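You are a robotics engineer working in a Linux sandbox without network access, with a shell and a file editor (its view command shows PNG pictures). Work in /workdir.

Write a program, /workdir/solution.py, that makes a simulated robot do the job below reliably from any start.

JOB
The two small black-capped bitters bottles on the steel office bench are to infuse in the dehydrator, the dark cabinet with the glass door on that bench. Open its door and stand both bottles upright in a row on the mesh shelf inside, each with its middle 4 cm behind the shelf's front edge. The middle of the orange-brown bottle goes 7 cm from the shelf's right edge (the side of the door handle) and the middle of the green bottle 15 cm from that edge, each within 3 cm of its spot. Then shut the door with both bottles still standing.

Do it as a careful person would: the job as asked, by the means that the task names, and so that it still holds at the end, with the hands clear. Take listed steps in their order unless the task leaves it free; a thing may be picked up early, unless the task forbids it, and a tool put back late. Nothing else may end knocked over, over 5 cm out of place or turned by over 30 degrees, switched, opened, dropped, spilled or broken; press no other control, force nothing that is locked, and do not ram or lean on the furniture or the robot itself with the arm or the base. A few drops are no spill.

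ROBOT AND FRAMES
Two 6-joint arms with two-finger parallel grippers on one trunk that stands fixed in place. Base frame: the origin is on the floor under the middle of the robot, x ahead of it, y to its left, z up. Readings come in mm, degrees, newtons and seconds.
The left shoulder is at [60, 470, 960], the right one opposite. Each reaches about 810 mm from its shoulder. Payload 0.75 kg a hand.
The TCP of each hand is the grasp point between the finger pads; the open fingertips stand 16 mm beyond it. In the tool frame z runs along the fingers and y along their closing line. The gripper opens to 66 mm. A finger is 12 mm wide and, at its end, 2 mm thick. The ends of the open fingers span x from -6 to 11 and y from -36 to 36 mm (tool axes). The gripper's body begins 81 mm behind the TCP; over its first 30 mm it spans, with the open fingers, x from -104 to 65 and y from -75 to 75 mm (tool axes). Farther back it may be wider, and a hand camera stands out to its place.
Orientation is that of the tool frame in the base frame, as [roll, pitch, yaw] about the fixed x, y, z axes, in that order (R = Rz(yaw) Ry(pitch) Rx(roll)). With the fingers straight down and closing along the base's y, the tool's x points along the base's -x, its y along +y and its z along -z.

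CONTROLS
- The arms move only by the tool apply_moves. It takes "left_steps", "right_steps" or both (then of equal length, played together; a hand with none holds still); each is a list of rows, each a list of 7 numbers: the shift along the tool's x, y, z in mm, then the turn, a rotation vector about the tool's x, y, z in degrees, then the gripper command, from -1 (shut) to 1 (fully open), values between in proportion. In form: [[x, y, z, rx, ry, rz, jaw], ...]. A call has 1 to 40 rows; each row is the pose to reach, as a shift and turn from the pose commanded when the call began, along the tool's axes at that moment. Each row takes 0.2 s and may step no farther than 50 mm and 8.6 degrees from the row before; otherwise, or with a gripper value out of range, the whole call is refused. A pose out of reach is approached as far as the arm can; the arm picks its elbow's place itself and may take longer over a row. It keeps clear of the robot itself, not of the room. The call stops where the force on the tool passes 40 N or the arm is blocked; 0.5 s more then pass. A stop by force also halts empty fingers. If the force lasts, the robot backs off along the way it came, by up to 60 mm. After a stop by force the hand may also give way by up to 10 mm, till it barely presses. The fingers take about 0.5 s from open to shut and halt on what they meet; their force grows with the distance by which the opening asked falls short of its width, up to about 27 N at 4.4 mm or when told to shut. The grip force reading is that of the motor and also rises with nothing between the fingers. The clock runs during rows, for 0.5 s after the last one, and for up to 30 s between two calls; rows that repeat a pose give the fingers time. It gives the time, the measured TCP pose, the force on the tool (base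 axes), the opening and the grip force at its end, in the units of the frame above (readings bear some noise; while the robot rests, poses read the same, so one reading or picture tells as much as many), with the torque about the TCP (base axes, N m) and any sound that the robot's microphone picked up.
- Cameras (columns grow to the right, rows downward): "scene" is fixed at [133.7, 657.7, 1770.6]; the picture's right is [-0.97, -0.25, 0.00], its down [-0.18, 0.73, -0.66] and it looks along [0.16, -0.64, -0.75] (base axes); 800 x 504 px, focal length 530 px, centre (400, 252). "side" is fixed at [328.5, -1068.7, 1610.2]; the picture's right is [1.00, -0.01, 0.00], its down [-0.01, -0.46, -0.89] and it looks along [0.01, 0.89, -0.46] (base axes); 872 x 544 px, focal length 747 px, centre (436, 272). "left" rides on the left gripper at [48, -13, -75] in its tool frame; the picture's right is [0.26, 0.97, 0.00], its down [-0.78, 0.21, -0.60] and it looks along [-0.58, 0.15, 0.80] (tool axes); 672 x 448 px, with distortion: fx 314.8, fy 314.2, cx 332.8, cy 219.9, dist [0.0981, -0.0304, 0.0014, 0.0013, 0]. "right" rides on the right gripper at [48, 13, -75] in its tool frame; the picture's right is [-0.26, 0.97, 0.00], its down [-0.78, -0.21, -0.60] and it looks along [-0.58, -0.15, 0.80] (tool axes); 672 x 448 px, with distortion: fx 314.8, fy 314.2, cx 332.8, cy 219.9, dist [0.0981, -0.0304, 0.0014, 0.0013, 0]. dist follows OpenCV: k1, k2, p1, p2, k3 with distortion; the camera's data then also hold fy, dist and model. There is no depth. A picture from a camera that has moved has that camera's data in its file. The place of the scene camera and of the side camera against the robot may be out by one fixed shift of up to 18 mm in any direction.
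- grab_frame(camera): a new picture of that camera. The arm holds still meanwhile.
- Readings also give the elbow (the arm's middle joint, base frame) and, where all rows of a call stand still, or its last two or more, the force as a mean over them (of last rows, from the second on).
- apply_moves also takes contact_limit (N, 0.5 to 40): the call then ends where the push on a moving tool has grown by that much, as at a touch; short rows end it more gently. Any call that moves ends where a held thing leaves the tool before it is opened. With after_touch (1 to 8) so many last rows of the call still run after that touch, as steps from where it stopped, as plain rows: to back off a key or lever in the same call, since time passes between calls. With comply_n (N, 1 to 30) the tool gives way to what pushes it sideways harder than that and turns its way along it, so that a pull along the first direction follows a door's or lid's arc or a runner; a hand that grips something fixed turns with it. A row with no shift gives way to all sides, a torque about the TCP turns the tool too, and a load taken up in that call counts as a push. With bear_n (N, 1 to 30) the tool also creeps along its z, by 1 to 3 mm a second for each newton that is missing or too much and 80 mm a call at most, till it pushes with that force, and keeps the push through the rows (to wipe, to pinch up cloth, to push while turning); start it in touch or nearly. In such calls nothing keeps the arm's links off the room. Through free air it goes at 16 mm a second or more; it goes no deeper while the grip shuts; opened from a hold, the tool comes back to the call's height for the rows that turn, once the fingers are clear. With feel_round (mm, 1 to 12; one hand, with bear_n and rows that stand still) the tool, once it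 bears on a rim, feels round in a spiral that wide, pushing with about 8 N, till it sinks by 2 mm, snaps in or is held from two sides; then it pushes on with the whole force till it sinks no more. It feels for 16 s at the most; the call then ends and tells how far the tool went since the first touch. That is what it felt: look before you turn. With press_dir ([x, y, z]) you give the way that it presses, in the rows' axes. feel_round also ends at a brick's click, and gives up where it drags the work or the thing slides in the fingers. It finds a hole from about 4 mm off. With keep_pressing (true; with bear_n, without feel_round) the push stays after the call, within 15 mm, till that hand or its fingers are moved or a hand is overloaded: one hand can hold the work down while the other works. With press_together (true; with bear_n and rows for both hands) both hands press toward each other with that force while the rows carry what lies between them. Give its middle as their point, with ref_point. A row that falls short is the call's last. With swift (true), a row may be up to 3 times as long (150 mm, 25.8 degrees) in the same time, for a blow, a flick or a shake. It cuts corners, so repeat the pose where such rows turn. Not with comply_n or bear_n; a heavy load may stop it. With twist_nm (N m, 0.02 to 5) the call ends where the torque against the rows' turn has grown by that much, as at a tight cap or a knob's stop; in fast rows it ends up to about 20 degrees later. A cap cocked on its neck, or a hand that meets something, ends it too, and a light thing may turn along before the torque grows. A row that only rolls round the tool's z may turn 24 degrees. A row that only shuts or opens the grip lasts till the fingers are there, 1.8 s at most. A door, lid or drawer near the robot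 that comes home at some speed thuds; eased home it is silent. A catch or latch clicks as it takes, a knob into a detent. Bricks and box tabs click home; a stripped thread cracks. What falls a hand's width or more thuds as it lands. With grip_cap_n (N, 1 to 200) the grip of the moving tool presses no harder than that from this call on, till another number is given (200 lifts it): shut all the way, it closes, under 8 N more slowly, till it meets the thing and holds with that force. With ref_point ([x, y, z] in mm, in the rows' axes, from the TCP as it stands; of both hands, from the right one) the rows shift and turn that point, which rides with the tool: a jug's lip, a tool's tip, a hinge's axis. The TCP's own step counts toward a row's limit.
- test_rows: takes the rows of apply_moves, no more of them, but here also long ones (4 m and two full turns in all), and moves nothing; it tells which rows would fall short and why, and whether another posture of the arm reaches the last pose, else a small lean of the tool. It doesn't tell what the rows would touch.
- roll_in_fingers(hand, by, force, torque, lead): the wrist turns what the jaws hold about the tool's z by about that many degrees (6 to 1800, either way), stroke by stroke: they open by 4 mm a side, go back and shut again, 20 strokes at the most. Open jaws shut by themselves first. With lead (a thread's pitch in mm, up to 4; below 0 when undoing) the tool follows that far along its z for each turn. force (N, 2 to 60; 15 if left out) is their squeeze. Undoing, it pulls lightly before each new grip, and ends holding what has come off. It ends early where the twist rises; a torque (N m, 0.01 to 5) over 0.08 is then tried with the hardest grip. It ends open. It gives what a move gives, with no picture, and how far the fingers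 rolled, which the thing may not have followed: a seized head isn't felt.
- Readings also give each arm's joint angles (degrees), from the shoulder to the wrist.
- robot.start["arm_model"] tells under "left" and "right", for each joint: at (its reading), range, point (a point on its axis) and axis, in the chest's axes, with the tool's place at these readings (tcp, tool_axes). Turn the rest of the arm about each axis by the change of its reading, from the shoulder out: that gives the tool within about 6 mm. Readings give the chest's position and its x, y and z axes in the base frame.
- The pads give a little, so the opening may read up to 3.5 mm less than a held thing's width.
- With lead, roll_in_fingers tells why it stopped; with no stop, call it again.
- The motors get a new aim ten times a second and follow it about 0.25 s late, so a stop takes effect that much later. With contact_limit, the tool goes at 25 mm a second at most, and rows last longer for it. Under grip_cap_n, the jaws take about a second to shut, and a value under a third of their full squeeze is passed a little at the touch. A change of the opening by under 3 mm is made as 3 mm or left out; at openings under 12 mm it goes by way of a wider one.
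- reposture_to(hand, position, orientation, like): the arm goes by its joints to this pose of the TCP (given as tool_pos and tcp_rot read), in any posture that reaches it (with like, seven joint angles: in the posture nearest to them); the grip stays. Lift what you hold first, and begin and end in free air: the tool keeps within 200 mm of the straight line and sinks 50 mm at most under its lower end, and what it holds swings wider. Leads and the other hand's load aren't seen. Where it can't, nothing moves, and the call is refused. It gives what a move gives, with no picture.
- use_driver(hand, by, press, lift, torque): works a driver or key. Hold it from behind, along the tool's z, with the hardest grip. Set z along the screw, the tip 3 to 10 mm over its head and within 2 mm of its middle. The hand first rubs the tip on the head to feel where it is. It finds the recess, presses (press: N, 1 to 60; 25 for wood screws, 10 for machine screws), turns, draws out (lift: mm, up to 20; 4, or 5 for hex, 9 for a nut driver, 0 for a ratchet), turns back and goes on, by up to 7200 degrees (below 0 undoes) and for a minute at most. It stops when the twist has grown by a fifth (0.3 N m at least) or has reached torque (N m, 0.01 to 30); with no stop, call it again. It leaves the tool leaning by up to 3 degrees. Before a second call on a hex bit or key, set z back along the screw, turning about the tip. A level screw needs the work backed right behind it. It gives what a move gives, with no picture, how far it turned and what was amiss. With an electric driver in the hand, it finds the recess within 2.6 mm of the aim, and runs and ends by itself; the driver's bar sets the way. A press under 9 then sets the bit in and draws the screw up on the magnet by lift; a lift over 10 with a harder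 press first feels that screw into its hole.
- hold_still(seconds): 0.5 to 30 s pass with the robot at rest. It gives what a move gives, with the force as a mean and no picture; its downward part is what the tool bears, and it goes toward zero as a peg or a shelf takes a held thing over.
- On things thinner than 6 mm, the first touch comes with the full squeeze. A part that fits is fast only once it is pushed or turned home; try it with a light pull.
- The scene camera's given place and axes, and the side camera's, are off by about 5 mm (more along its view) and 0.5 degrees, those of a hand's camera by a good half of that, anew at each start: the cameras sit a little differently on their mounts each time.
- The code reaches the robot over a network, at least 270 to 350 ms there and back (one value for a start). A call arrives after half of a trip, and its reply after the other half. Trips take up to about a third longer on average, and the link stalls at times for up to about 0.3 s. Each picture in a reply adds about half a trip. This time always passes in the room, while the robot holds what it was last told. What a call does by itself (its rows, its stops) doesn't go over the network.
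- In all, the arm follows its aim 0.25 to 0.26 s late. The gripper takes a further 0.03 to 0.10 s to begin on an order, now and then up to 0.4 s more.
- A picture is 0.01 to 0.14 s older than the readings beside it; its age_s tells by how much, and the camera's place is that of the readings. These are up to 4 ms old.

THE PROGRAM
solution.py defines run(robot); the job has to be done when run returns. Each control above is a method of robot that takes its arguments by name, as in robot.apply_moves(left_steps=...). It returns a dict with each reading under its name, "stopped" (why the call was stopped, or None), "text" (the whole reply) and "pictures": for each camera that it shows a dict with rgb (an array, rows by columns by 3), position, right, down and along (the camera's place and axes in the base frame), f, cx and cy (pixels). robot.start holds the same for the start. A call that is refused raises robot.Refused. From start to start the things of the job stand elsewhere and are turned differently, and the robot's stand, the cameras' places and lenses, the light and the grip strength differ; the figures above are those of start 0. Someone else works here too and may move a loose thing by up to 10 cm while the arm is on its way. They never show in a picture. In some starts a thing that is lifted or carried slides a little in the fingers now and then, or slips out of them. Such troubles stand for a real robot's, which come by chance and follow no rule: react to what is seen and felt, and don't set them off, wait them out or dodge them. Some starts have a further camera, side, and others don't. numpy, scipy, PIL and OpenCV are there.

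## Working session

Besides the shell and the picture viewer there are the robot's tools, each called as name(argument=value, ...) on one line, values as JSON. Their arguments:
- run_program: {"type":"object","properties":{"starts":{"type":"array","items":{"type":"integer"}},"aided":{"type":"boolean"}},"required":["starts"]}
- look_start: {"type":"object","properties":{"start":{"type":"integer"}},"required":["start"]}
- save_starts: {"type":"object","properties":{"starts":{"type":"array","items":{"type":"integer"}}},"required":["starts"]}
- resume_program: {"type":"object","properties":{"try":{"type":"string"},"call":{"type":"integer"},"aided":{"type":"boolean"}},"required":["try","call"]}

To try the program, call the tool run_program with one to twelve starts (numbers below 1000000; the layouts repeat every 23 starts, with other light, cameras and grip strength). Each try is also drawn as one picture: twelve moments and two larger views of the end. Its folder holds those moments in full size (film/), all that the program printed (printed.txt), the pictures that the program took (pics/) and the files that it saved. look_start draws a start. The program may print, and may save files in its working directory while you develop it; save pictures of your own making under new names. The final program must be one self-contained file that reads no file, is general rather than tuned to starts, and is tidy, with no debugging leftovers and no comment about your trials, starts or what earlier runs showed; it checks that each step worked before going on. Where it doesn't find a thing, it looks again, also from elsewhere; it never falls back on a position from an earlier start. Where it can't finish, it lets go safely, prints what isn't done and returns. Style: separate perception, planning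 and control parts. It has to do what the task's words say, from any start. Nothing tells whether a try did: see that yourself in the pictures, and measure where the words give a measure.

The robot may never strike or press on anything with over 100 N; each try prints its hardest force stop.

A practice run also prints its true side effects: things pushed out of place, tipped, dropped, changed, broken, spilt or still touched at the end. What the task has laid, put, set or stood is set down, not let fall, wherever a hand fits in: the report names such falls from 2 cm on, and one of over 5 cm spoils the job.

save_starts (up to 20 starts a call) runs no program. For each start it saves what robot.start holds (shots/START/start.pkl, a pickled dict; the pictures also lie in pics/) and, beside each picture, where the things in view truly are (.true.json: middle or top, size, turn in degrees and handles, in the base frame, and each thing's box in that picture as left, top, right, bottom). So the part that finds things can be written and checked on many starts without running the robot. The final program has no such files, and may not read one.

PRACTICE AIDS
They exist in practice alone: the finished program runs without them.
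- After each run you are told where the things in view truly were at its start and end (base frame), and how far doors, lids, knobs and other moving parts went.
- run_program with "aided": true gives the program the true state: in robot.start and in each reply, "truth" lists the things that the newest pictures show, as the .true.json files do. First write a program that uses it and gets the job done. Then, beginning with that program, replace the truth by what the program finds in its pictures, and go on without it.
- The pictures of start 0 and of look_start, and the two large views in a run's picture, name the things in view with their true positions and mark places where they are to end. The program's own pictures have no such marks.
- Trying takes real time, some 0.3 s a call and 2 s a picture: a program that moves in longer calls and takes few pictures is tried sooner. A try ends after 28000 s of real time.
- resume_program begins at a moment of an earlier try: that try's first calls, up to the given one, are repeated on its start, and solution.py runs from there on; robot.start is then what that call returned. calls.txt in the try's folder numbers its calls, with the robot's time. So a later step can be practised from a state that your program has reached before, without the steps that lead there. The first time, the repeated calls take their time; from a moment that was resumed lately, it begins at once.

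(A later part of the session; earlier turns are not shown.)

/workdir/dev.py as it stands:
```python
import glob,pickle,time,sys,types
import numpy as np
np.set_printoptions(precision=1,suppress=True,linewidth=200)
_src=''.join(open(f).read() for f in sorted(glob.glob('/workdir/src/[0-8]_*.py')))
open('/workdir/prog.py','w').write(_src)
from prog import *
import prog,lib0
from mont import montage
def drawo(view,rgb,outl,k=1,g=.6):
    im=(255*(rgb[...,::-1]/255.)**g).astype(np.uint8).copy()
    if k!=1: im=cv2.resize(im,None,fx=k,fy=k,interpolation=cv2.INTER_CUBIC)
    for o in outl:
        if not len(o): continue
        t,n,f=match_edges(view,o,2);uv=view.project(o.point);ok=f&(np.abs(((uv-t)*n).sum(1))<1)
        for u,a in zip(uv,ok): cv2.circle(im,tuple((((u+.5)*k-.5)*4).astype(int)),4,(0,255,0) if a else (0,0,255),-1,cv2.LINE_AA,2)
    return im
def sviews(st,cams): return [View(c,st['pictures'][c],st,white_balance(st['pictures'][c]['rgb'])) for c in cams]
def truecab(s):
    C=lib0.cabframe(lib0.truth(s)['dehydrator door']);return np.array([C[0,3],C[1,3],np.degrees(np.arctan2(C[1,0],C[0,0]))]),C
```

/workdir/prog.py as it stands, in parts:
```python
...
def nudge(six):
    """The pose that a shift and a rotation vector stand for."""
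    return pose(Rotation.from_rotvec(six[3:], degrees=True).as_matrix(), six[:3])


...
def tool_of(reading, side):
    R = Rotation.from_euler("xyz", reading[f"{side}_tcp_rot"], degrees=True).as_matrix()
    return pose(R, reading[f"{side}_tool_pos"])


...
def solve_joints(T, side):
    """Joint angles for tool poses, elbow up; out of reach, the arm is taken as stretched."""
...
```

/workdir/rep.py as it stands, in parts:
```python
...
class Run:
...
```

View /workdir/v/a.png

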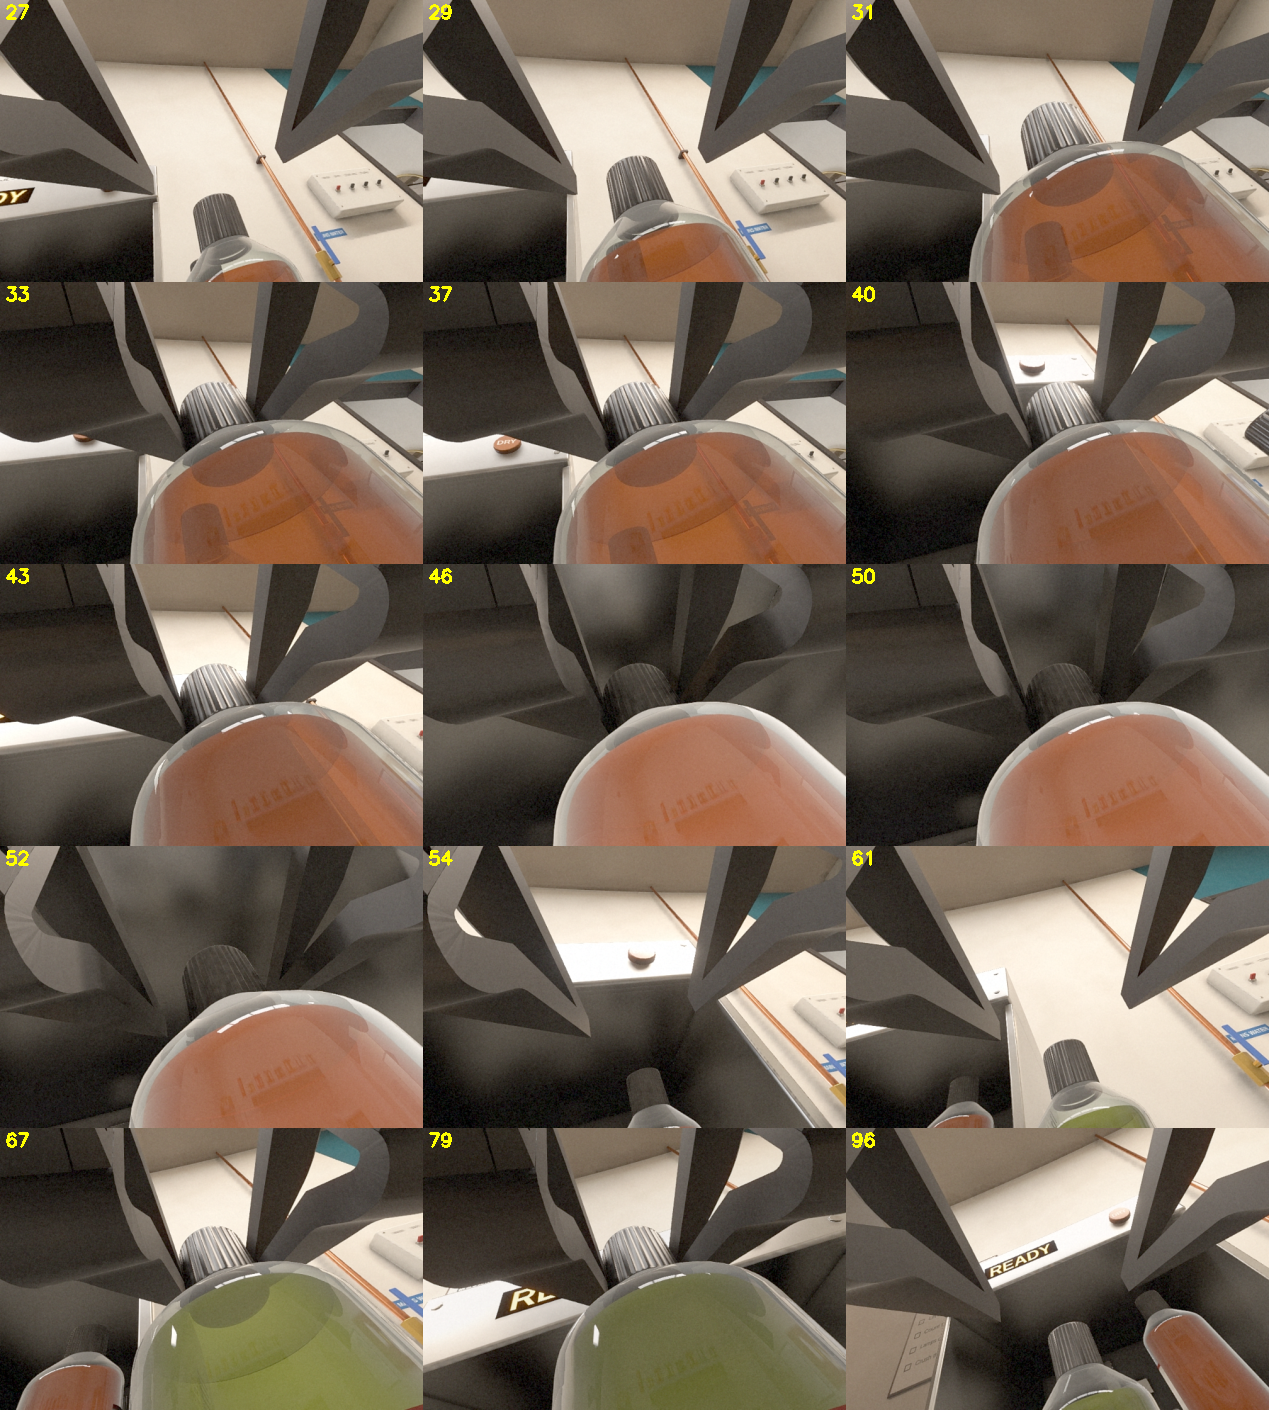

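```bash
cd /workdir && grep -v "miss \|track\|see right 0" runs/005_start3/trace.txt | cut -c1-200 | sed -n '28,110p'; cat runs/005_start3/printed.txt
```

```text
  #21 t=48 r n=7 way [ -26.7 -307.8  153.9   -0.3   14.6] lag [-0.27, 0.25, -0.45, -0.27, -0.44, -0.12] bias [0.0, -0.5, 0.4, -0.6, 0.2, 0.6] F [-10.7, -11.4, -0.8] w 28.0  
  #22 see scene 156/232 door -0.0
    spot scene orange False
    spot scene green False
  #23 see side 77/114 door -0.1
    spot side orange (array([-151.9, -411.6,   -0.3]), array([0., 0., 1.]))
    spot side green (array([ -35.2, -376.6,   -0.5]), array([0., 0., 1.]))
  #24 jaw 0 -> 6.3 way [ -26.1 -305.5  154.8    0.1   14.6]  
  #25 t=60 r n=33 way [-284.7  -86.4  154.4   -6.1   13.5] lag [0.78, -1.56, 0.75, 1.15, -0.58, 0.02] bias [0.0, -0.5, 0.4, -0.6, 0.2, 0.6] F [2.3, 31.5, 5.6] w 5.5  
  #26 t=64 r n=14 way [-290.   -59.2  152.9    4.1   13.7] lag [0.8, -1.6, 0.64, 1.08, -0.42, -0.34] bias [0.0, -0.5, 0.4, -0.6, 0.2, 0.6] F [2.8, 20.1, 2.7] w 5.2  
  #27 jaw 28 -> 28.1 way [-297.7  -56.2  149.1    5.4   14.3]  
  #28 t=68 r n=10 way [-356.9  -61.2  162.3    5.1   13.7] lag [0.19, -1.42, 0.32, 0.34, 0.05, 0.3] bias [0.0, -0.5, 0.4, -0.6, 0.2, 0.6] F [3.3, -17.1, -5.9] w 28.1  
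MEASURE_DOOR
  #29 t=72 r n=16 way [-265.4 -248.5  286.4    9.3   44.6] lag [-0.56, -1.33, -0.93, 0.61, 0.19, -0.33] bias [0.0, -0.5, 0.4, -0.6, 0.2, 0.6] F [-0.6, -1.9, -9.1] w 65.9  
  #30 see right 178/232 door 72.3 [ 0.7 -0.4  1.2] [ 0.1  0.2  0.1 -1.5  0.3 -0.5]
  #30 see right 80/148 door 0.5 [ 0.1 -0.2  0.2] [ 0.1  0.1  0.1 -1.5  0.4 -0.5]
  #31 see scene 218/347 door 72.7
LOCATE ['orange', 'green']
  #32 see scene 218/347 door 72.7
    spot scene orange (array([-154.9, -419.6,    0.2]), array([0., 0., 1.]))
    spot scene green (array([ -36.4, -385.3,   -0.3]), array([0., 0., 1.]))
SHELVE orange
PICK_UP orange [-152.9 -419.9  130.2  -10.   -10. ]
  #33 jaw 66 -> 65.9 way [-266.  -248.9  288.8    9.3   44.7]  
  #34 t=82 r n=14 way [-225.9 -408.2  132.7   -9.7  -10.7] lag [-0.27, 0.54, 0.66, -0.32, 0.09, 0.37] bias [0.0, -0.5, 0.4, -0.6, 0.2, 0.6] F [0.8, 3.5, 4.9] w 65.9  
  #36 t=85 r n=7 way [-187.3 -413.5  128.5   -9.5  -10.9] lag [-0.02, 0.49, -0.45, 0.14, -0.46, 0.22] bias [0.0, -0.5, 0.4, -0.6, 0.2, 0.6] F [-5.4, -10.9, 4.3] w 65.9  
  #37 t=87 r n=2 way [-188.9 -411.9  124.1   -9.8   -9.6] lag [0.4, 0.48, -0.43, 0.47, -0.14, -0.38] bias [0.3, -0.3, 0.1, 0.4, -0.2, -0.1] F [-2.8, -10.7, 3.4] w 65.9  
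  #38 t=88 r n=2 way [-186.7 -413.8  126.8  -10.3  -10.3] lag [0.01, 0.48, -0.33, 0.09, 0.28, 0.02] bias [0.0, -0.3, 0.1, 0.2, 0.2, -0.1] F [-3.6, -10.7, 4.3] w 65.9  
  #39 t=89 r n=2 way [-190.8 -413.3  123.   -10.    -9.7] lag [0.13, 0.38, 0.59, 0.02, -0.4, 0.32] bias [0.4, -0.3, 0.3, 0.4, -0.0, 0.3] F [0.7, 3.0, 4.7] w 65.9  
  #40 t=90 r n=2 way [-184.8 -412.6  126.7   -9.9  -10.1] lag [0.05, -1.12, -0.29, 0.05, -0.0, -0.19] bias [-0.2, -0.4, -0.0, -0.3, -0.0, 0.0] F [-2.2, -2.2, -10.6] w 65.9  
  #42 t=93 r n=6 way [-151.7 -419.3  128.1  -10.1  -10. ] lag [-0.15, 0.71, -0.27, -0.34, 0.0, 0.31] bias [-0.2, -0.4, -0.0, -0.3, -0.0, 0.0] F [-6.6, -10.3, 3.1] w 65.9  
  #43 t=94 r n=2 way [-156.1 -420.   125.6  -10.1  -10.2] lag [0.27, 0.84, 0.56, 0.09, 0.22, 0.31] bias [0.2, -0.0, 0.3, -0.0, 0.3, 0.0] F [3.6, 1.5, 5.9] w 65.9  
  #44 t=96 r n=2 way [-151.2 -418.6  126.1   -9.8  -10.1] lag [0.09, 0.76, -0.4, 0.13, -0.06, 0.21] bias [-0.1, 0.1, -0.0, -0.2, -0.1, 0.0] F [-5.9, -9.8, 4.1] w 65.9  
  #45 t=97 r n=2 way [-157.5 -418.   123.7  -10.3   -9.8] lag [0.02, 0.66, 0.74, -0.13, 0.16, 0.3] bias [0.4, 0.1, 0.2, 0.4, 0.2, -0.1] F [3.3, 3.1, 3.8] w 65.9  
  #46 t=98 r n=2 way [-152.4 -421.5  123.4  -10.   -10. ] lag [-0.16, -1.01, 0.44, -0.3, -0.31, 0.1] bias [-0.3, -0.1, 0.2, -0.4, -0.1, 0.6] F [2.9, 10.7, -7.3] w 65.9  
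  #48 jaw 0 -> 29.0 way [-152.5 -421.5  123.5   -9.8   -9.9]  
  #50 t=103 r n=5 way [-153.4 -418.   138.5   -9.7   -9.4] lag [0.04, -1.37, -0.5, -0.15, 0.03, 0.01] bias [-0.3, -0.1, 0.2, -0.4, -0.1, 0.6] F [-1.0, -2.5, -14.9] w 29.0  
  #51 t=104 r n=2 way [-154.6 -419.5  144.2  -10.2  -10.1] lag [-0.06, -1.3, -0.51, -0.25, 0.39, 0.21] bias [-0.3, -0.6, 0.1, -0.4, 0.3, 0.3] F [1.6, -1.0, -12.3] w 29.0  
  #52 see right 22/35 door 72.7 [-0.   0.   0.5] [ 0.1  0.4  0.1 -1.7  0.2 -0.4]
CARRY [ -44.6 -260.6  146.1  -10.   -10. ]
  #53 t=110 r n=17 way [ -40.8 -265.3  145.9  -10.6   -9.9] lag [-0.07, 0.22, -0.66, -0.73, 0.12, 0.17] bias [-0.3, -0.6, 0.1, -0.4, 0.3, 0.3] F [-10.6, -14.5, -0.1] w 29.0  
  #54 t=111 r n=2 way [ -46.5 -256.1  146.7   -9.4  -10.1] lag [0.24, -0.08, -0.22, -0.63, 0.12, 0.34] bias [0.3, -0.6, -0.1, -0.4, 0.3, 0.5] F [-5.9, -10.3, 0.6] w 29.0  
  #55 t=112 r n=2 way [ -41.  -264.5  142.4  -10.6   -9.5] lag [0.05, -1.79, 0.91, -0.42, 0.22, 0.1] bias [-0.1, -0.8, 0.4, -0.3, 0.3, 0.0] F [5.3, 10.0, -5.5] w 28.8  
  #56 t=113 r n=2 way [ -49.1 -257.   142.6   -9.4  -10.1] lag [0.16, -2.0, 0.51, -0.81, 0.62, 0.37] bias [0.4, -1.0, 0.4, -0.7, 0.5, 0.4] F [8.9, 15.3, -7.5] w 28.8  
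  #57 t=114 r n=2 way [ -40.9 -264.1  147.   -10.7  -10.1] lag [-0.03, -2.1, -0.35, -0.3, -0.09, -0.17] bias [-0.2, -1.2, -0.1, -0.5, 0.3, 0.1] F [-4.0, -4.0, -9.7] w 28.8  
  #59 t=117 r n=7 way [ -44.1 -258.7  214.3  -10.3   -9.8] lag [0.07, -2.89, -0.45, -0.32, -0.32, -0.25] bias [-0.2, -1.2, -0.1, -0.5, 0.3, 0.1] F [-0.1, -1.9, -12.2] w 28.8  
  #60 t=119 r n=2 way [ -47.1 -259.3  222.3   -9.7  -10. ] lag [-0.13, -2.58, 0.48, -0.94, -0.26, 0.15] bias [-0.2, -2.1, 0.1, -0.6, -0.0, 0.1] F [10.6, 18.4, -7.3] w 28.8  
  #61 t=120 r n=2 way [ -41.4 -264.3  225.7  -10.4  -10.1] lag [-0.32, -0.77, -0.39, -0.94, -0.16, 0.63] bias [-0.5, -1.8, -0.1, -0.6, -0.0, 0.4] F [-8.0, -12.0, -5.3] w 28.8  
  #62 t=121 r n=2 way [ -47.9 -259.3  223.9   -9.8  -10.2] lag [-0.01, -0.46, 0.74, -0.94, 0.2, 0.11] bias [0.0, -1.5, 0.2, -0.6, 0.1, 0.3] F [4.9, 4.7, 2.1] w 28.8  
  #63 t=122 r n=2 way [ -41.7 -263.9  222.7  -10.1  -10.1] lag [-0.2, -0.15, 0.54, -0.64, -0.04, 0.11] bias [-0.4, -1.2, 0.2, -0.6, -0.1, 0.3] F [0.0, 0.5, 1.4] w 28.8  
  #65 t=124 r n=2 way [ -46.9 -258.4  222.2  -10.2  -10. ] lag [0.11, -0.34, -0.13, -0.36, 0.12, 0.31] bias [0.2, -0.9, -0.1, -0.3, 0.3, 0.3] F [-8.2, -17.4, -3.5] w 28.8  
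  #66 t=125 r n=2 way [ -41.7 -262.5  215.2   -9.9   -9.5] lag [-0.17, -2.03, 0.5, -0.97, -0.02, 0.38] bias [-0.2, -1.1, 0.5, -0.7, -0.2, 0.6] F [8.8, 16.3, -3.9] w 28.8  
  #67 t=127 r n=2 way [ -48.2 -256.2  224.    -9.9  -10.4] lag [-0.06, -2.22, -0.07, -0.87, 0.14, 0.56] bias [0.2, -1.3, -0.1, -0.7, 0.3, 0.1] F [0.3, -3.5, -10.6] w 28.8  
  #68 t=128 r n=2 way [ -41.2 -263.6  216.4  -10.1   -9.7] lag [-0.25, -2.41, 0.66, -0.87, -0.2, 0.54] bias [-0.4, -1.5, 0.5, -0.7, -0.2, 0.9] F [10.3, 19.5, -5.3] w 28.8  
  #69 t=132 r n=17 way [  80.6 -258.5  222.6  -10.4   -9.6] lag [-0.21, -0.31, -0.26, -0.92, -0.2, 0.38] bias [-0.4, -1.5, 0.5, -0.7, -0.2, 0.9] F [-19.9, -20.6, -4.6] w 28.8  
  #70 t=133 r n=2 way [  73.5 -248.9  225.3   -9.6  -10.8] lag [0.04, -0.09, -0.35, -0.79, 0.16, 0.0] bias [0.1, -1.1, 0.3, -1.2, 0.1, 0.7] F [-1.7, -3.4, 0.4] w 28.8  
  #71 t=134 r n=2 way [  81.2 -255.4  216.2  -10.2   -9.5] lag [-0.21, -0.37, -0.35, -0.45, -0.08, 0.12] bias [-0.3, -0.8, 0.3, -0.5, -0.1, 0.3] F [-19.9, -20.6, -4.9] w 28.8  
  #72 t=136 r n=2 way [  74.3 -246.8  220.1   -9.5  -10.2] lag [-0.05, -2.25, 0.15, -0.92, 0.38, 0.54] bias [0.1, -1.1, 0.3, -0.8, 0.2, 0.4] F [15.5, 16.9, -2.5] w 28.8  
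  #73 t=137 r n=2 way [  81.9 -257.5  213.8  -10.7   -9.2] lag [-0.2, -2.63, 1.16, -0.88, -0.16, 0.55] bias [-0.4, -1.5, 0.7, -0.6, 0.1, 0.2] F [17.0, 19.0, -2.5] w 28.8  
SET_DOWN [  77.4 -252.6  188.1  -10.   -10. ]
  #75 t=140 r n=5 way [  78.1 -255.2  195.3  -10.3   -9.4] lag [0.1, -0.46, 1.06, -1.62, 0.47, 0.9] bias [-0.4, -1.5, 0.7, -0.6, 0.1, 0.2] F [3.4, 3.9, 2.6] w 28.8  
  #77 t=143 r n=10 way [  76.4 -255.1  186.2  -10.2   -9.9] lag [-0.0, 0.14, 0.93, -1.27, 0.4, 1.19] bias [0.0, 0.0, 0.0, 0.0, 0.0, 0.0] F [-15.6, -17.4, -3.1] w 28.8 stopped in row 10 (right hand): t
  #79 jaw 54 -> 53.9 way [  76.4 -255.1  186.9  -10.3  -10. ]  
  #81 t=152 r n=19 way [ -48.1 -231.2  180.1  -10.1  -10.2] lag [0.39, -1.62, 0.64, 0.61, 0.51, 1.14] bias [-0.3, -0.1, 0.2, -0.4, -0.1, 0.6] F [12.3, 19.6, -4.0] w 53.9  
    spot right orange False
!! SETBACK the orange bottle is not where it was
LET_GO
  #83 t=155 r n=9 way [ -92.4 -223.1  174.5  -10.   -10.4] lag [0.53, -1.43, 0.48, 0.58, 0.51, 1.02] bias [-0.3, -0.1, 0.2, -0.4, -0.1, 0.6] F [8.6, 16.7, -4.4] w 53.9  
LOCATE ['green']
  #84 see scene 203/347 door 72.7
    spot scene green (array([ -36.3, -385. ,   -0.2]), array([0., 0., 1.]))
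SHELVE green
PICK_UP green [ -34.3 -384.7  129.8   10.   -10. ]
  #85 jaw 66 -> 65.9 way [ -93.4 -223.1  175.   -10.   -10.5]  
  #86 t=162 r n=11 way [-102.8 -401.   131.9   10.    -9.7] lag [0.52, -0.22, 0.85, 0.25, 0.86, 1.18] bias [-0.3, -0.1, 0.2, -0.4, -0.1, 0.6] F [7.2, 10.1, -8.0] w 65.9  
  #87 t=163 r n=2 way [-107.8 -396.9  130.8   10.2  -10.3] lag [1.12, 1.31, 0.75, 1.03, 1.11, 1.15] bias [0.9, 0.5, 0.2, 0.5, 1.1, 0.9] F [2.6, 1.2, 7.2] w 65.9  
  #88 see right 32/42 door 72.7 [-0.5  1.3  2.3] [ 0.2  0.2 -0.  -2.   0.4 -0.3]
  #89 t=166 r n=7 way [ -70.5 -390.   129.8   10.2  -10.6] lag [0.66, 1.44, -0.45, 0.71, 0.41, 0.85] bias [0.9, 0.5, 0.2, 0.5, 1.1, 0.9] F [-10.3, -7.1, 3.2] w 65.9  
  #90 t=167 r n=2 way [ -71.4 -387.3  126.5    9.9   -9.7] lag [0.8, 1.4, -0.15, 0.48, 0.63, 0.83] bias [1.0, 0.7, 0.2, 1.0, 0.7, 0.6] F [-7.7, -8.7, 1.0] w 65.9  
  #91 t=168 r n=2 way [ -69.3 -392.3  124.7   10.1   -9.7] lag [0.64, 1.4, 0.69, 0.44, 1.45, 0.91] bias [0.5, 0.7, 0.4, 0.2, 0.9, 1.1] F [3.7, 4.2, 4.8] w 65.9  
  #92 t=169 r n=2 way [ -71.  -386.3  129.2   10.1  -10.3] lag [0.88, 1.4, -0.06, 0.71, 1.37, 0.89] bias [1.0, 0.7, 0.1, 0.7, 1.1, 0.6] F [-7.1, -10.0, 5.2] w 65.9  
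  #93 t=171 r n=2 way [ -69.4 -393.2  125.1   10.   -10. ] lag [0.82, 1.3, 0.69, 0.88, 1.17, 1.07] bias [0.5, 0.7, 0.5, 0.4, 1.1, 1.2] F [1.7, 4.0, 2.5] w 65.9  
  #94 see right 22/31 door 72.7 [ 0.   0.3 -0.5] [ 0.2  0.3  0.  -2.   0.4 -0.3]
Setback: the orange bottle is not where it was.
Setback: the green bottle is not where it was.
Setback: the right arm was stopped: the hand fell short.
Done: both bottles stand on their spots and the door is shut.
END {'orange': array([  72.9, -252.7,   60. ]), 'green': array([  72.2, -163. ,   60. ])} calls 152 clock 275.1
```

```bash
cd /workdir && ls runs runs/00[1-4]* | head -70; grep -v "miss \|track\|see right 0" runs/005_start3/trace.txt | cut -c1-200 | sed -n '112,150p'
```

```text
runs:
003_start0
004_start12
004_start3
005_start0
005_start3

runs/003_start0:
calls.txt
film
film.png
log.pkl
pics
printed.txt
solution.py

runs/004_start12:
calls.txt
film
film.png
log.pkl
pics
printed.txt
solution.py

runs/004_start3:
calls.txt
film
film.png
log.pkl
pics
printed.txt
solution.py
  #96 t=175 r n=2 way [ -37.9 -379.7  126.8   10.6  -10. ] lag [0.8, 1.33, 0.02, 0.44, 0.91, 0.93] bias [0.8, 0.7, 0.5, 0.4, 1.1, 1.2] F [-6.2, -6.2, 4.3] w 65.9  
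  #97 t=176 r n=2 way [ -33.4 -387.9  125.1    9.4   -9.5] lag [0.66, -0.29, 0.02, 0.78, 1.21, 0.73] bias [0.5, 0.6, 0.5, 0.7, 1.1, 1.2] F [-0.7, 0.3, -6.3] w 65.9  
  #98 t=177 r n=2 way [ -38.7 -378.6  129.    10.7  -10.6] lag [0.82, -0.4, 0.12, 0.51, 1.37, 0.67] bias [1.0, 0.5, 0.5, 0.5, 1.5, 1.0] F [2.2, 0.8, -6.8] w 65.9  
  #99 t=179 r n=2 way [ -35.8 -389.   122.4    9.3   -9.1] lag [0.48, -0.42, 0.8, 0.54, 1.04, 0.77] bias [0.5, 0.3, 0.7, 0.8, 1.1, 1.0] F [10.1, 10.1, -9.9] w 65.9  
  #101 jaw 0 -> 30.7 way [ -36.1 -389.7  122.8    9.4   -9. ]  
  #103 t=183 r n=5 way [ -36.9 -384.8  135.4    9.7   -8.3] lag [0.68, -0.8, -0.31, 0.16, 1.55, 1.07] bias [0.5, 0.3, 0.7, 0.8, 1.1, 1.0] F [0.3, -0.7, -14.2] w 30.7  
  #104 t=185 r n=2 way [ -35.3 -384.7  145.9    9.8  -10.4] lag [0.14, -1.0, -0.14, -0.38, 1.72, 1.4] bias [0.3, -0.0, 0.3, -0.1, 1.8, 1.4] F [-0.7, 0.0, -12.2] w 30.7  
CARRY [ -48.4 -167.   143.7    5.   -10. ]
  #106 t=190 r n=18 way [ -50.9 -170.1  140.2    4.2  -10.6] lag [0.47, 0.43, -1.01, 0.42, 0.02, 0.45] bias [0.3, -0.0, 0.3, -0.1, 1.8, 1.4] F [-9.0, -19.7, -0.9] w 29.7  
  #107 t=191 r n=2 way [ -46.1 -169.6  138.6    4.6   -9.6] lag [0.05, -1.34, -1.32, 0.28, -0.0, 0.44] bias [0.1, -0.3, -0.4, 0.1, 0.3, 0.8] F [-2.9, -5.4, -10.3] w 29.7  
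  #108 t=192 r n=2 way [ -51.  -163.5  140.7    5.6   -9.7] lag [0.44, -1.51, -1.42, -0.26, 0.4, 0.44] bias [0.4, -0.6, -0.7, -0.0, 0.3, 0.8] F [-2.1, -1.8, -10.0] w 29.7  
  #109 t=194 r n=2 way [ -45.9 -168.9  145.2    4.6  -10.5] lag [0.03, -1.67, -1.13, -0.06, 0.67, 0.54] bias [0.1, -0.8, -0.8, -0.0, 0.7, 0.8] F [-1.6, -4.7, -8.9] w 29.7  
  #110 t=195 r n=2 way [ -52.2 -164.1  140.6    5.2   -9.5] lag [0.22, -1.84, 0.07, -0.0, 0.05, 0.64] bias [0.4, -0.9, -0.5, 0.2, 0.4, 0.8] F [6.6, 13.1, -8.1] w 29.5  
  #112 t=198 r n=8 way [ -49.5 -164.   222.     5.3   -9.5] lag [-0.18, -2.19, -1.25, 0.45, 0.16, 0.22] bias [0.4, -0.9, -0.5, 0.2, 0.4, 0.8] F [-1.3, 0.5, -12.2] w 29.5  
  #113 t=199 r n=2 way [ -47.5 -166.4  229.4    4.8   -9.6] lag [-0.19, -2.41, -0.48, -0.25, 0.16, 0.99] bias [0.2, -1.4, -0.7, 0.2, 0.4, 0.5] F [-0.6, 0.8, -12.5] w 29.5  
  #115 t=204 r n=18 way [  75.6 -168.   237.8    4.9  -10. ] lag [-0.03, -1.12, 1.25, -1.23, 0.43, 1.78] bias [0.2, -1.4, -0.7, 0.2, 0.4, 0.5] F [-23.6, -27.4, -7.0] w 27.9  
  #116 t=206 r n=2 way [  71.5 -161.1  213.3    5.7   -9.4] lag [0.32, -3.24, 1.06, -0.7, 1.09, 0.84] bias [0.3, -1.9, 1.9, -1.5, 0.7, 2.1] F [24.8, 30.2, -4.4] w 27.9  
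  #117 t=207 r n=2 way [  78.  -172.9  231.8    4.2  -10.1] lag [0.17, -3.17, 0.27, -0.47, 0.99, 1.1] bias [-0.0, -2.5, 0.5, -0.4, 0.7, 0.5] F [1.7, 2.2, -10.4] w 27.9  
  #118 t=208 r n=2 way [  68.  -162.2  235.     5.4  -10.5] lag [0.22, -3.17, 2.17, -1.13, 0.79, 1.96] bias [0.5, -2.5, 0.9, -0.8, 0.7, 1.4] F [13.2, 16.5, -4.5] w 27.7  
  #119 t=209 r n=2 way [  77.2 -170.6  230.6    4.8   -9.8] lag [-0.03, -3.17, 2.48, -1.53, 0.55, 2.42] bias [-0.1, -2.5, 1.6, -0.8, 0.5, 1.7] F [15.5, 20.9, -3.3] w 27.6  
SET_DOWN [  73.6 -167.   185.7    5.   -10. ]
  #121 t=212 r n=7 way [  73.3 -168.8  193.3    5.3   -9.6] lag [0.37, -0.85, 0.65, -0.86, 1.19, 1.38] bias [-0.1, -2.5, 1.6, -0.8, 0.5, 1.7] F [10.9, 12.6, 0.2] w 27.6  
  #123 t=214 r n=10 way [  72.  -168.2  191.1    5.4   -9.9] lag [0.27, -0.06, 1.58, -1.86, 1.72, 3.54] bias [0.0, 0.0, 0.0, 0.0, 0.0, 0.0] F [-2.0, -2.5, -0.7] w 27.6 stopped in row 3 (right hand): t
  #125 jaw 54 -> 53.6 way [  71.4 -167.4  189.1    5.8  -10.2]  
  #127 t=222 r n=19 way [ -65.8 -181.7  171.     5.4   -9.6] lag [-0.1, -1.27, -0.57, 0.83, -0.65, -1.16] bias [0.5, 0.3, 0.7, 0.8, 1.1, 1.0] F [10.3, 18.5, -4.3] w 53.6  
  #128 see right 28/55 door 72.7 [ 0.3 -0.3 -2.6] [ 0.2  0.5  0.  -2.   0.4 -0.1]
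    spot right green False
!! SETBACK the green bottle is not where it was
LET_GO
  #129 t=225 r n=9 way [-121.6 -188.6  152.5    5.    -9.4] lag [-0.02, -1.49, -0.19, 0.85, -0.52, -1.08] bias [0.5, 0.3, 0.7, 0.8, 1.1, 1.0] F [7.9, 17.6, -5.3] w 53.6  
SHUT_DOOR
SWING_DOOR 0
  #130 jaw 28 -> 27.6 way [-121.8 -189.5  153.3    4.9   -9.5]  
  #131 t=232 r n=26 way [-387.8 -283.8  223.9   12.9    8. ] lag [-11.89, 49.22, -70.29, 6.1, 0.17, -20.26] bias [0.0, 0.0, 0.0, 0.0, 0.0, 0.0] F [1.7, 0.9, -8.7] w 27.6 the hand fell short 
!! SETBACK the right arm was stopped: the hand fell short
LET_GO
  #132 t=233 r n=9 way [-387.8 -283.8  223.9   12.9    8. ] lag [8.76, 1.93, -3.42, 3.25, 8.27, 0.25] bias [0.0, 0.0, 0.0, 0.0, 0.0, 0.0] F [1.3, 1.3, -7.6] w 27.6 the hand fell short 
SHUT_DOOR
SWING_DOOR 0
```

```bash
cd /workdir && python -c "
from rep import *
r=Run('005_start3')
for e in r.log:
    if e[1]=='apply_moves' and e[0] in (131,132,77,123): print(e[0],e[3]['text'][:900],'\n')
e=[e for e in r.log if e[0]==131 and e[1]=='apply_moves'][0]
T0=tool_of(r.reading[130],'right')
for row in e[2]['right_steps'][::2]:
    T=T0@nudge(np.array(row[:6]));print(T[:3,3],solve_joints(T,'right'))
"; grep -v "miss \|track\|see right 0" runs/005_start3/trace.txt | cut -c1-200 | sed -n '150,175p'
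```

```text
77 clock: 143.3
left_tool_pos: [300.0, 469.7, 1157.9]
left_tcp_rot: [179.8, -0.6, -179.9]
left_force: [0.3, 0.0, 0.3]
left_ft_torque: [0.01, 0.0, -0.01]
left_grip_width: 65.9
left_gripper_force: 0.0
left_joint angles: [0.2, -19.2, 0.0, 90.8, -0.3, 109.0, 0.3]
left_elbow: [17.0, 470.0, 1262.9]
right_tool_pos: [609.3, -95.0, 1086.0]
right_tcp_rot: [10.0, 81.1, -0.9]
right_force: [-15.6, -17.4, -3.1]
right_ft_torque: [0.01, -0.23, -0.3]
right_grip_width: 28.8
right_gripper_force: 31.8
right_joint angles: [49.3, 45.0, 0.0, 59.4, -107.3, 64.1, 112.2]
right_elbow: [226.0, -276.8, 1130.1]
right joints allow a turn about the tool's z of: [60.0, -280.0]
chest position: [0.0, 0.1, 960.1]
chest axes: [[1.0, 0.0, 0.0], [0.0, 1.0, 0.0], [0.0, 0.0, 1.0]]
stopped in row 10 (right hand): the force on the tool changed by as much as was asked; the commanded pose now lies on the row's line, as far along as th 

123 clock: 214.2
left_tool_pos: [300.0, 469.7, 1157.9]
left_tcp_rot: [179.7, -0.6, -179.8]
left_force: [-0.9, 0.2, 0.7]
left_ft_torque: [-0.01, -0.03, -0.01]
left_grip_width: 65.9
left_gripper_force: 0.1
left_joint angles: [0.2, -19.2, 0.0, 90.8, -0.3, 109.0, 0.3]
left_elbow: [17.0, 470.0, 1262.9]
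right_tool_pos: [606.3, -7.7, 1088.7]
right_tcp_rot: [9.9, 81.4, 14.9]
right_force: [-2.0, -2.5, -0.7]
right_ft_torque: [0.0, -0.2, -0.02]
right_grip_width: 27.6
right_gripper_force: 30.5
right_joint angles: [51.9, 50.6, 0.0, 48.0, -108.8, 49.9, 110.3]
right_elbow: [226.0, -258.0, 1104.1]
right joints allow a turn about the tool's z of: [60.0, -280.0]
chest position: [0.0, 0.1, 960.1]
chest axes: [[1.0, 0.0, 0.0], [0.0, 1.0, 0.0], [0.0, 0.0, 1.0]]
stopped in row 3 (right hand): the force on the tool changed by as much as was asked; the commanded pose now lies on the row's line, as far along as the  

131 clock: 231.8
left_tool_pos: [300.0, 469.7, 1157.9]
left_tcp_rot: [179.7, -0.6, -179.8]
left_force: [-0.1, -1.9, -0.2]
left_ft_torque: [-0.01, -0.03, -0.05]
left_grip_width: 65.9
left_gripper_force: 0.1
left_joint angles: [0.2, -19.2, 0.0, 90.8, -0.3, 109.0, 0.3]
left_elbow: [17.0, 470.0, 1262.9]
right_tool_pos: [144.7, -121.3, 1119.7]
right_tcp_rot: [-180.0, 79.9, -167.8]
right_force: [1.7, 0.9, -8.7]
right_ft_torque: [0.12, 0.03, 0.4]
right_grip_width: 27.6
right_gripper_force: 0.0
right_joint angles: [109.3, -2.7, 0.0, 113.7, -78.0, 92.9, 111.9]
right_elbow: [45.2, -427.0, 1262.1]
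right hand out of reach, approached as far as the arm can: row 14 (row 14: the arm would meet the robot's body; short by 24.0 mm and 2.0 degrees)
right joints allow a turn about the tool's z of: [60.0, -280.0]
chest position: [0.0, 0.1, 960.1]
chest axes: [[1.0, 0.0, 0.0], [0.0, 1.0, 0.0], [0.0, 0.0, 1.0]] 

132 clock: 232.8
left_tool_pos: [300.0, 469.7, 1157.9]
left_tcp_rot: [179.7, -0.6, -179.8]
left_force: [0.0, -0.1, 0.0]
left_ft_torque: [-0.02, -0.03, 0.0]
left_grip_width: 65.9
left_gripper_force: 0.1
left_joint angles: [0.2, -19.2, 0.0, 90.8, -0.3, 109.0, 0.3]
left_elbow: [17.0, 470.0, 1262.9]
right_tool_pos: [144.6, -121.3, 1120.0]
right_tcp_rot: [179.6, 79.9, -168.2]
right_force: [1.3, 1.3, -7.6]
right_ft_torque: [0.09, 0.02, 0.37]
right_grip_width: 27.6
right_gripper_force: 0.1
right_joint angles: [109.3, -2.7, 0.0, 113.7, -78.0, 92.9, 111.9]
right_elbow: [45.2, -427.0, 1262.1]
right hand out of reach, approached as far as the arm can: row 1 (row 1: the arm would meet the robot's body; short by 4.0 mm and 0.0 degrees)
right joints allow a turn about the tool's z of: [60.0, -280.0]
chest position: [0.0, 0.1, 960.1]
chest axes: [[1.0, 0.0, 0.0], [0.0, 1.0, 0.0], [0.0, 0.0, 1.0]] 

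[ 398.   -35.7 1039.1] [  71.7   30.4   95.4 -109.    77.5  130.6]
[ 362.3  -48.5 1049.7] [  75.7   24.2  101.9 -105.1   78.1  129.3]
[ 319.5  -63.7 1062.2] [ 81.1  17.2 107.9 -99.9  78.9 126.9]
[ 276.7  -78.7 1074.6] [ 87.1  10.8 112.1 -94.1  80.5 123.5]
[ 234.   -93.4 1087.1] [ 93.7   5.1 114.6 -88.1  83.  119.5]
[ 191.2 -107.9 1099.7] [100.9   0.5 115.3 -82.2  86.8 115.4]
[ 147.5 -119.6 1118.1] [108.5  -2.9 113.1 -76.7  91.7 111.7]
[ 131.2  -98.1 1112.7] [109.8   2.5 107.2 -75.3  93.7 110.9]
[ 137.5  -54.1 1102.3] [106.6  12.6  96.3 -76.1  94.7 109.5]
[ 143.2   -8.  1091.1] [104.1  23.1  83.1 -76.8  96.1 106.9]
[ 147.2   27.2 1082.9] [102.6  31.8  70.7 -77.5  97.7 103.3]
[ 150.1   50.9 1077.2] [101.6  38.3  60.6 -78.3  99.   99.9]
[ 152.8   75.2 1071.6] [100.8  46.1  47.6 -79.4 100.5  94.7]
[ 165.9   91.7 1060.8] [ 99.   48.   43.4 -75.8  96.7  93.2]
[ 177.    99.4 1047.3] [ 97.5  47.3  45.  -72.3  92.5  93.4]
SWING_DOOR 0
  #133 jaw 28 -> 27.6 way [-387.8 -283.7  224.9   12.9    8. ]  
  #134 t=240 r n=12 way [-353.   -63.6  176.5    4.3   15.7] lag [-0.26, 0.37, 3.08, -0.31, -1.21, 1.31] bias [0.0, 0.0, 0.0, 0.0, 0.0, 0.0] F [-0.8, -0.6, 3.8] w 27.6  
  #135 t=241 r n=2 way [-351.6  -61.8  166.9    5.1   15. ] lag [-0.16, -1.51, 3.27, -0.92, -1.01, 1.62] bias [0.0, -0.4, 2.5, -0.6, -0.9, 1.0] F [-4.1, 26.6, 3.1] w 27.6  
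  #136 t=242 r n=2 way [-358.4  -62.1  166.9    5.2   15. ] lag [0.03, -1.89, 3.45, -0.92, -0.72, 1.73] bias [0.2, -0.8, 2.7, -0.6, -0.7, 1.3] F [-2.7, 28.7, 2.6] w 27.6  
  #137 t=243 r n=2 way [-347.5  -62.9  165.3    4.7   15. ] lag [-0.08, -2.08, 2.93, -0.92, -0.92, 1.54] bias [-0.3, -1.1, 2.9, -0.6, -1.0, 1.4] F [-5.0, 34.4, 2.8] w 27.6  
  #138 t=244 r n=2 way [-357.5  -61.9  173.9    5.4   15.1] lag [0.21, -2.16, 2.72, -0.92, -0.53, 1.54] bias [0.3, -1.3, 2.3, -0.6, -0.6, 1.2] F [0.8, -2.5, -8.5] w 27.6  
  #139 see right 54/89 door 72.6 [0.5 0.6 1.5] [ 0.2  0.2  0.2 -1.8  0.2 -0.5]
  #140 t=247 r n=6 way [-335.1  -62.2  165.8    5.4   15.1] lag [-0.2, -1.39, 1.98, -1.01, -0.51, 1.12] bias [0.3, -1.3, 2.3, -0.6, -0.6, 1.2] F [-3.5, 33.5, 2.4] w 27.6  
  #141 t=250 r n=8 way [-295.3  -60.1  158.8    5.3   15.2] lag [-0.05, 0.57, 1.6, -1.05, -0.45, 1.1] bias [0.3, -1.3, 2.3, -0.6, -0.6, 1.2] F [-1.5, -1.9, 1.8] w 27.6  
  #142 t=251 r n=2 way [-295.   -60.1  159.8    4.7   15. ] lag [-0.05, 1.02, 0.81, -1.09, -0.18, 0.87] bias [0.3, -0.2, 1.2, -0.7, -0.1, 0.8] F [2.3, -29.8, -4.8] w 27.6  
  #143 t=252 r n=2 way [-295.2  -57.3  150.7    5.    15.1] lag [-0.05, 0.67, 2.05, -1.09, -0.6, 1.14] bias [0.3, 0.3, 1.4, -0.7, -0.5, 1.2] F [-1.0, 2.3, 4.3] w 27.6  
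  #144 t=254 r n=2 way [-295.1  -58.7  150.8    4.8   15. ] lag [-0.05, -1.18, 2.05, -1.09, -0.23, 0.81] bias [0.3, -0.1, 1.4, -0.7, -0.3, 0.8] F [0.8, -4.3, -5.7] w 27.6  
  #145 t=255 r n=2 way [-295.4  -56.6  150.4    5.3   15.2] lag [-0.05, -1.53, 2.05, -1.19, -0.45, 1.28] bias [0.3, -0.4, 1.4, -0.7, -0.5, 1.1] F [-2.0, 32.4, 0.9] w 27.6  
  #146 jaw 0 -> 6.2 way [-295.4  -57.2  149.7    5.2   15.2]  
  #147 t=264 r n=34 way [ -58.8 -299.2  151.1   -3.3   16. ] lag [-0.47, -0.23, 0.63, -1.28, 0.92, 0.23] bias [0.3, -0.4, 1.4, -0.7, -0.5, 1.1] F [8.5, 19.4, 3.7] w 5.2  
  #148 t=268 r n=12 way [ -27.6 -304.   150.8    1.6   16.5] lag [-0.05, 1.21, -0.19, -2.08, 1.34, 1.27] bias [0.3, -0.4, 1.4, -0.7, -0.5, 1.1] F [0.6, 1.5, 2.9] w 5.2  
  #149 jaw 28 -> 28.1 way [ -26.4 -306.6  150.8    0.8   16.5]  click
  #150 t=272 r n=10 way [ -90.4 -307.9  159.     1.2   18.5] lag [0.29, -0.55, 0.72, -2.23, 0.83, 0.34] bias [0.3, -0.4, 1.4, -0.7, -0.5, 1.1] F [10.0, 13.9, -1.6] w 28.1  
MEASURE_DOOR
  #151 t=275 r n=11 way [-272.2 -201.7  253.9   -0.    35.5] lag [0.5, 1.07, 0.73, -1.0, -0.17, 0.39] bias [0.3, -0.4, 1.4, -0.7, -0.5, 1.1] F [-1.0, -20.2, -10.8] w 65.9  
  #152 see right 105/131 door -0.0 [-0.3  0.  -0.4] [ 0.2  0.2  0.3 -1.7  0.1 -0.3]
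  #152 see right 105/131 door -0.0 [-0.3  0.  -0.4] [ 0.2  0.2  0.3 -1.7  0.1 -0.3]
```

```bash
cd /workdir && python -c "
from rep import *
r=Run('005_start3')
for e in r.log:
    if e[1]=='apply_moves' and e[0] in (77,): print(e[0],e[3]['stopped'],'\n',list(e[3].keys()))
"; cat exlib.py | head -80; cat runs/005_start3/calls.txt | sed -n '75,80p' | cut -c1-300
```

```text
77 stopped in row 10 (right hand): the force on the tool changed by as much as was asked; the commanded pose now lies on the row's line, as far along as the tool got 
 ['stopped', 'text', 'clock', 'left_tool_pos', 'left_tcp_rot', 'left_force', 'left_ft_torque', 'left_grip_width', 'left_gripper_force', 'left_joint angles', 'left_elbow', 'right_tool_pos', 'right_tcp_rot', 'right_force', 'right_ft_torque', 'right_grip_width', 'right_gripper_force', 'right_joint angles', 'right_elbow', "right joints allow a turn about the tool's z of", 'chest position', 'chest axes', 'stopped in row 10 (right hand)']
import numpy as np, pickle
from scipy.spatial.transform import Rotation as Rot
np.set_printoptions(precision=1,suppress=True,linewidth=200)
def pose(R,p):
    T=np.eye(4);T[:3,:3]=R;T[:3,3]=p;return T
def inv(T): return pose(T[:3,:3].T,-T[:3,:3].T@T[:3,3])
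def rot(ax,a): return Rot.from_euler(ax,a,degrees=True).as_matrix()
def xf(T,P): return np.asarray(P,float)@T[:3,:3].T+T[:3,3]
def trot(yaw,pitch,up=False):
    R=rot('z',yaw)@rot('y',90+pitch)
    return R@rot('z',180) if up else R
def rv(R): return Rot.from_matrix(R).as_rotvec(degrees=True)
def cabframe(D):
    p=np.array(D['pivot']);c=np.array(D['centre'])
    v=c-p; a=np.degrees(np.arctan2(v[1],v[0])-np.arctan2(-169,4))+D['now']
    return pose(rot('z',round(a/5)*5),p)
def things(r):
    t=r.get('truth')
    if isinstance(t,dict): t=t.get('things',t)
    return {x['name']:x for x in (t or [])}
LOG=[]
class Arm:
    def __init__(s,robot,side):
        s.robot=robot;s.side=side;s.r=robot.start;s.cmd=s.meas();s.jaw=1
    def meas(s):
        return pose(Rot.from_euler('xyz',s.r[s.side+'_tcp_rot'],degrees=True).as_matrix(),s.r[s.side+'_tool_pos'])
    def report(s,tag):
        M=s.meas();r=s.r
        print(tag,'t',r['clock'],'stop',r['stopped'],'pos',M[:3,3],'err',M[:3,3]-s.cmd[:3,3],rv(M[:3,:3]@s.cmd[:3,:3].T),'F',r[s.side+'_force'],'w',r[s.side+'_grip_width'],r[s.side+'_gripper_force'],'q',np.array(r[s.side+'_joint angles']),list(r.get('pictures',{})),[l for l in r['text'].split('\n') if 'sound' in l or 'hear' in l])
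        LOG.append((tag,s.cmd.copy(),r))
    def path(s,Ts,jaw=None,step=30,rstep=6,tag='',**kw):
        if jaw is not None: s.jaw=jaw
        P=[];A=s.cmd
        for B in Ts:
            w=rv(A[:3,:3].T@B[:3,:3]);n=int(max(1,np.ceil(np.linalg.norm(B[:3,3]-A[:3,3])/step),np.ceil(np.linalg.norm(w)/rstep)))
            for k in range(1,n+1):
                P.append(pose(A[:3,:3]@Rot.from_rotvec(w*k/n,degrees=True).as_matrix(),A[:3,3]+(B[:3,3]-A[:3,3])*k/n))
            A=B
        for i in range(0,len(P),40):
            rows=[]
            for T in P[i:i+40]:
                D=inv(s.cmd)@T;rows.append([*map(float,D[:3,3]),*map(float,rv(D[:3,:3])),float(s.jaw)])
            s.r=s.robot.apply_moves(**{s.side+'_steps':rows},**kw)
            s.cmd=T
            s.report(tag)
            if s.r['stopped']:
                print(s.r['text']);s.cmd=s.meas();return False
        return True
    def grip(s,jaw,n=3,**kw):
        s.jaw=jaw
        s.r=s.robot.apply_moves(**{s.side+'_steps':[[0,0,0,0,0,0,jaw]]*n},**kw);s.report('grip')
    def repost(s,T,like=None):
        kw={} if like is None else dict(like=like)
        s.r=s.robot.reposture_to(hand=s.side,position=T[:3,3].tolist(),orientation=Rot.from_matrix(T[:3,:3]).as_euler('xyz',degrees=True).tolist(),**kw)
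        s.cmd=T;s.report('repost')
    def grab(s,cam=None,tag=''):
        r=s.robot.grab_frame(camera=cam or s.side);LOG.append(('grab '+tag,s.cmd.copy(),r));return r
def dump(): pickle.dump(LOG,open('log.pkl','wb'))
75 139.5 s apply_moves
76 139.8 s grab_frame
77 143.3 s apply_moves
78 143.6 s grab_frame
79 146.4 s apply_moves
80 146.8 s grab_frame
```

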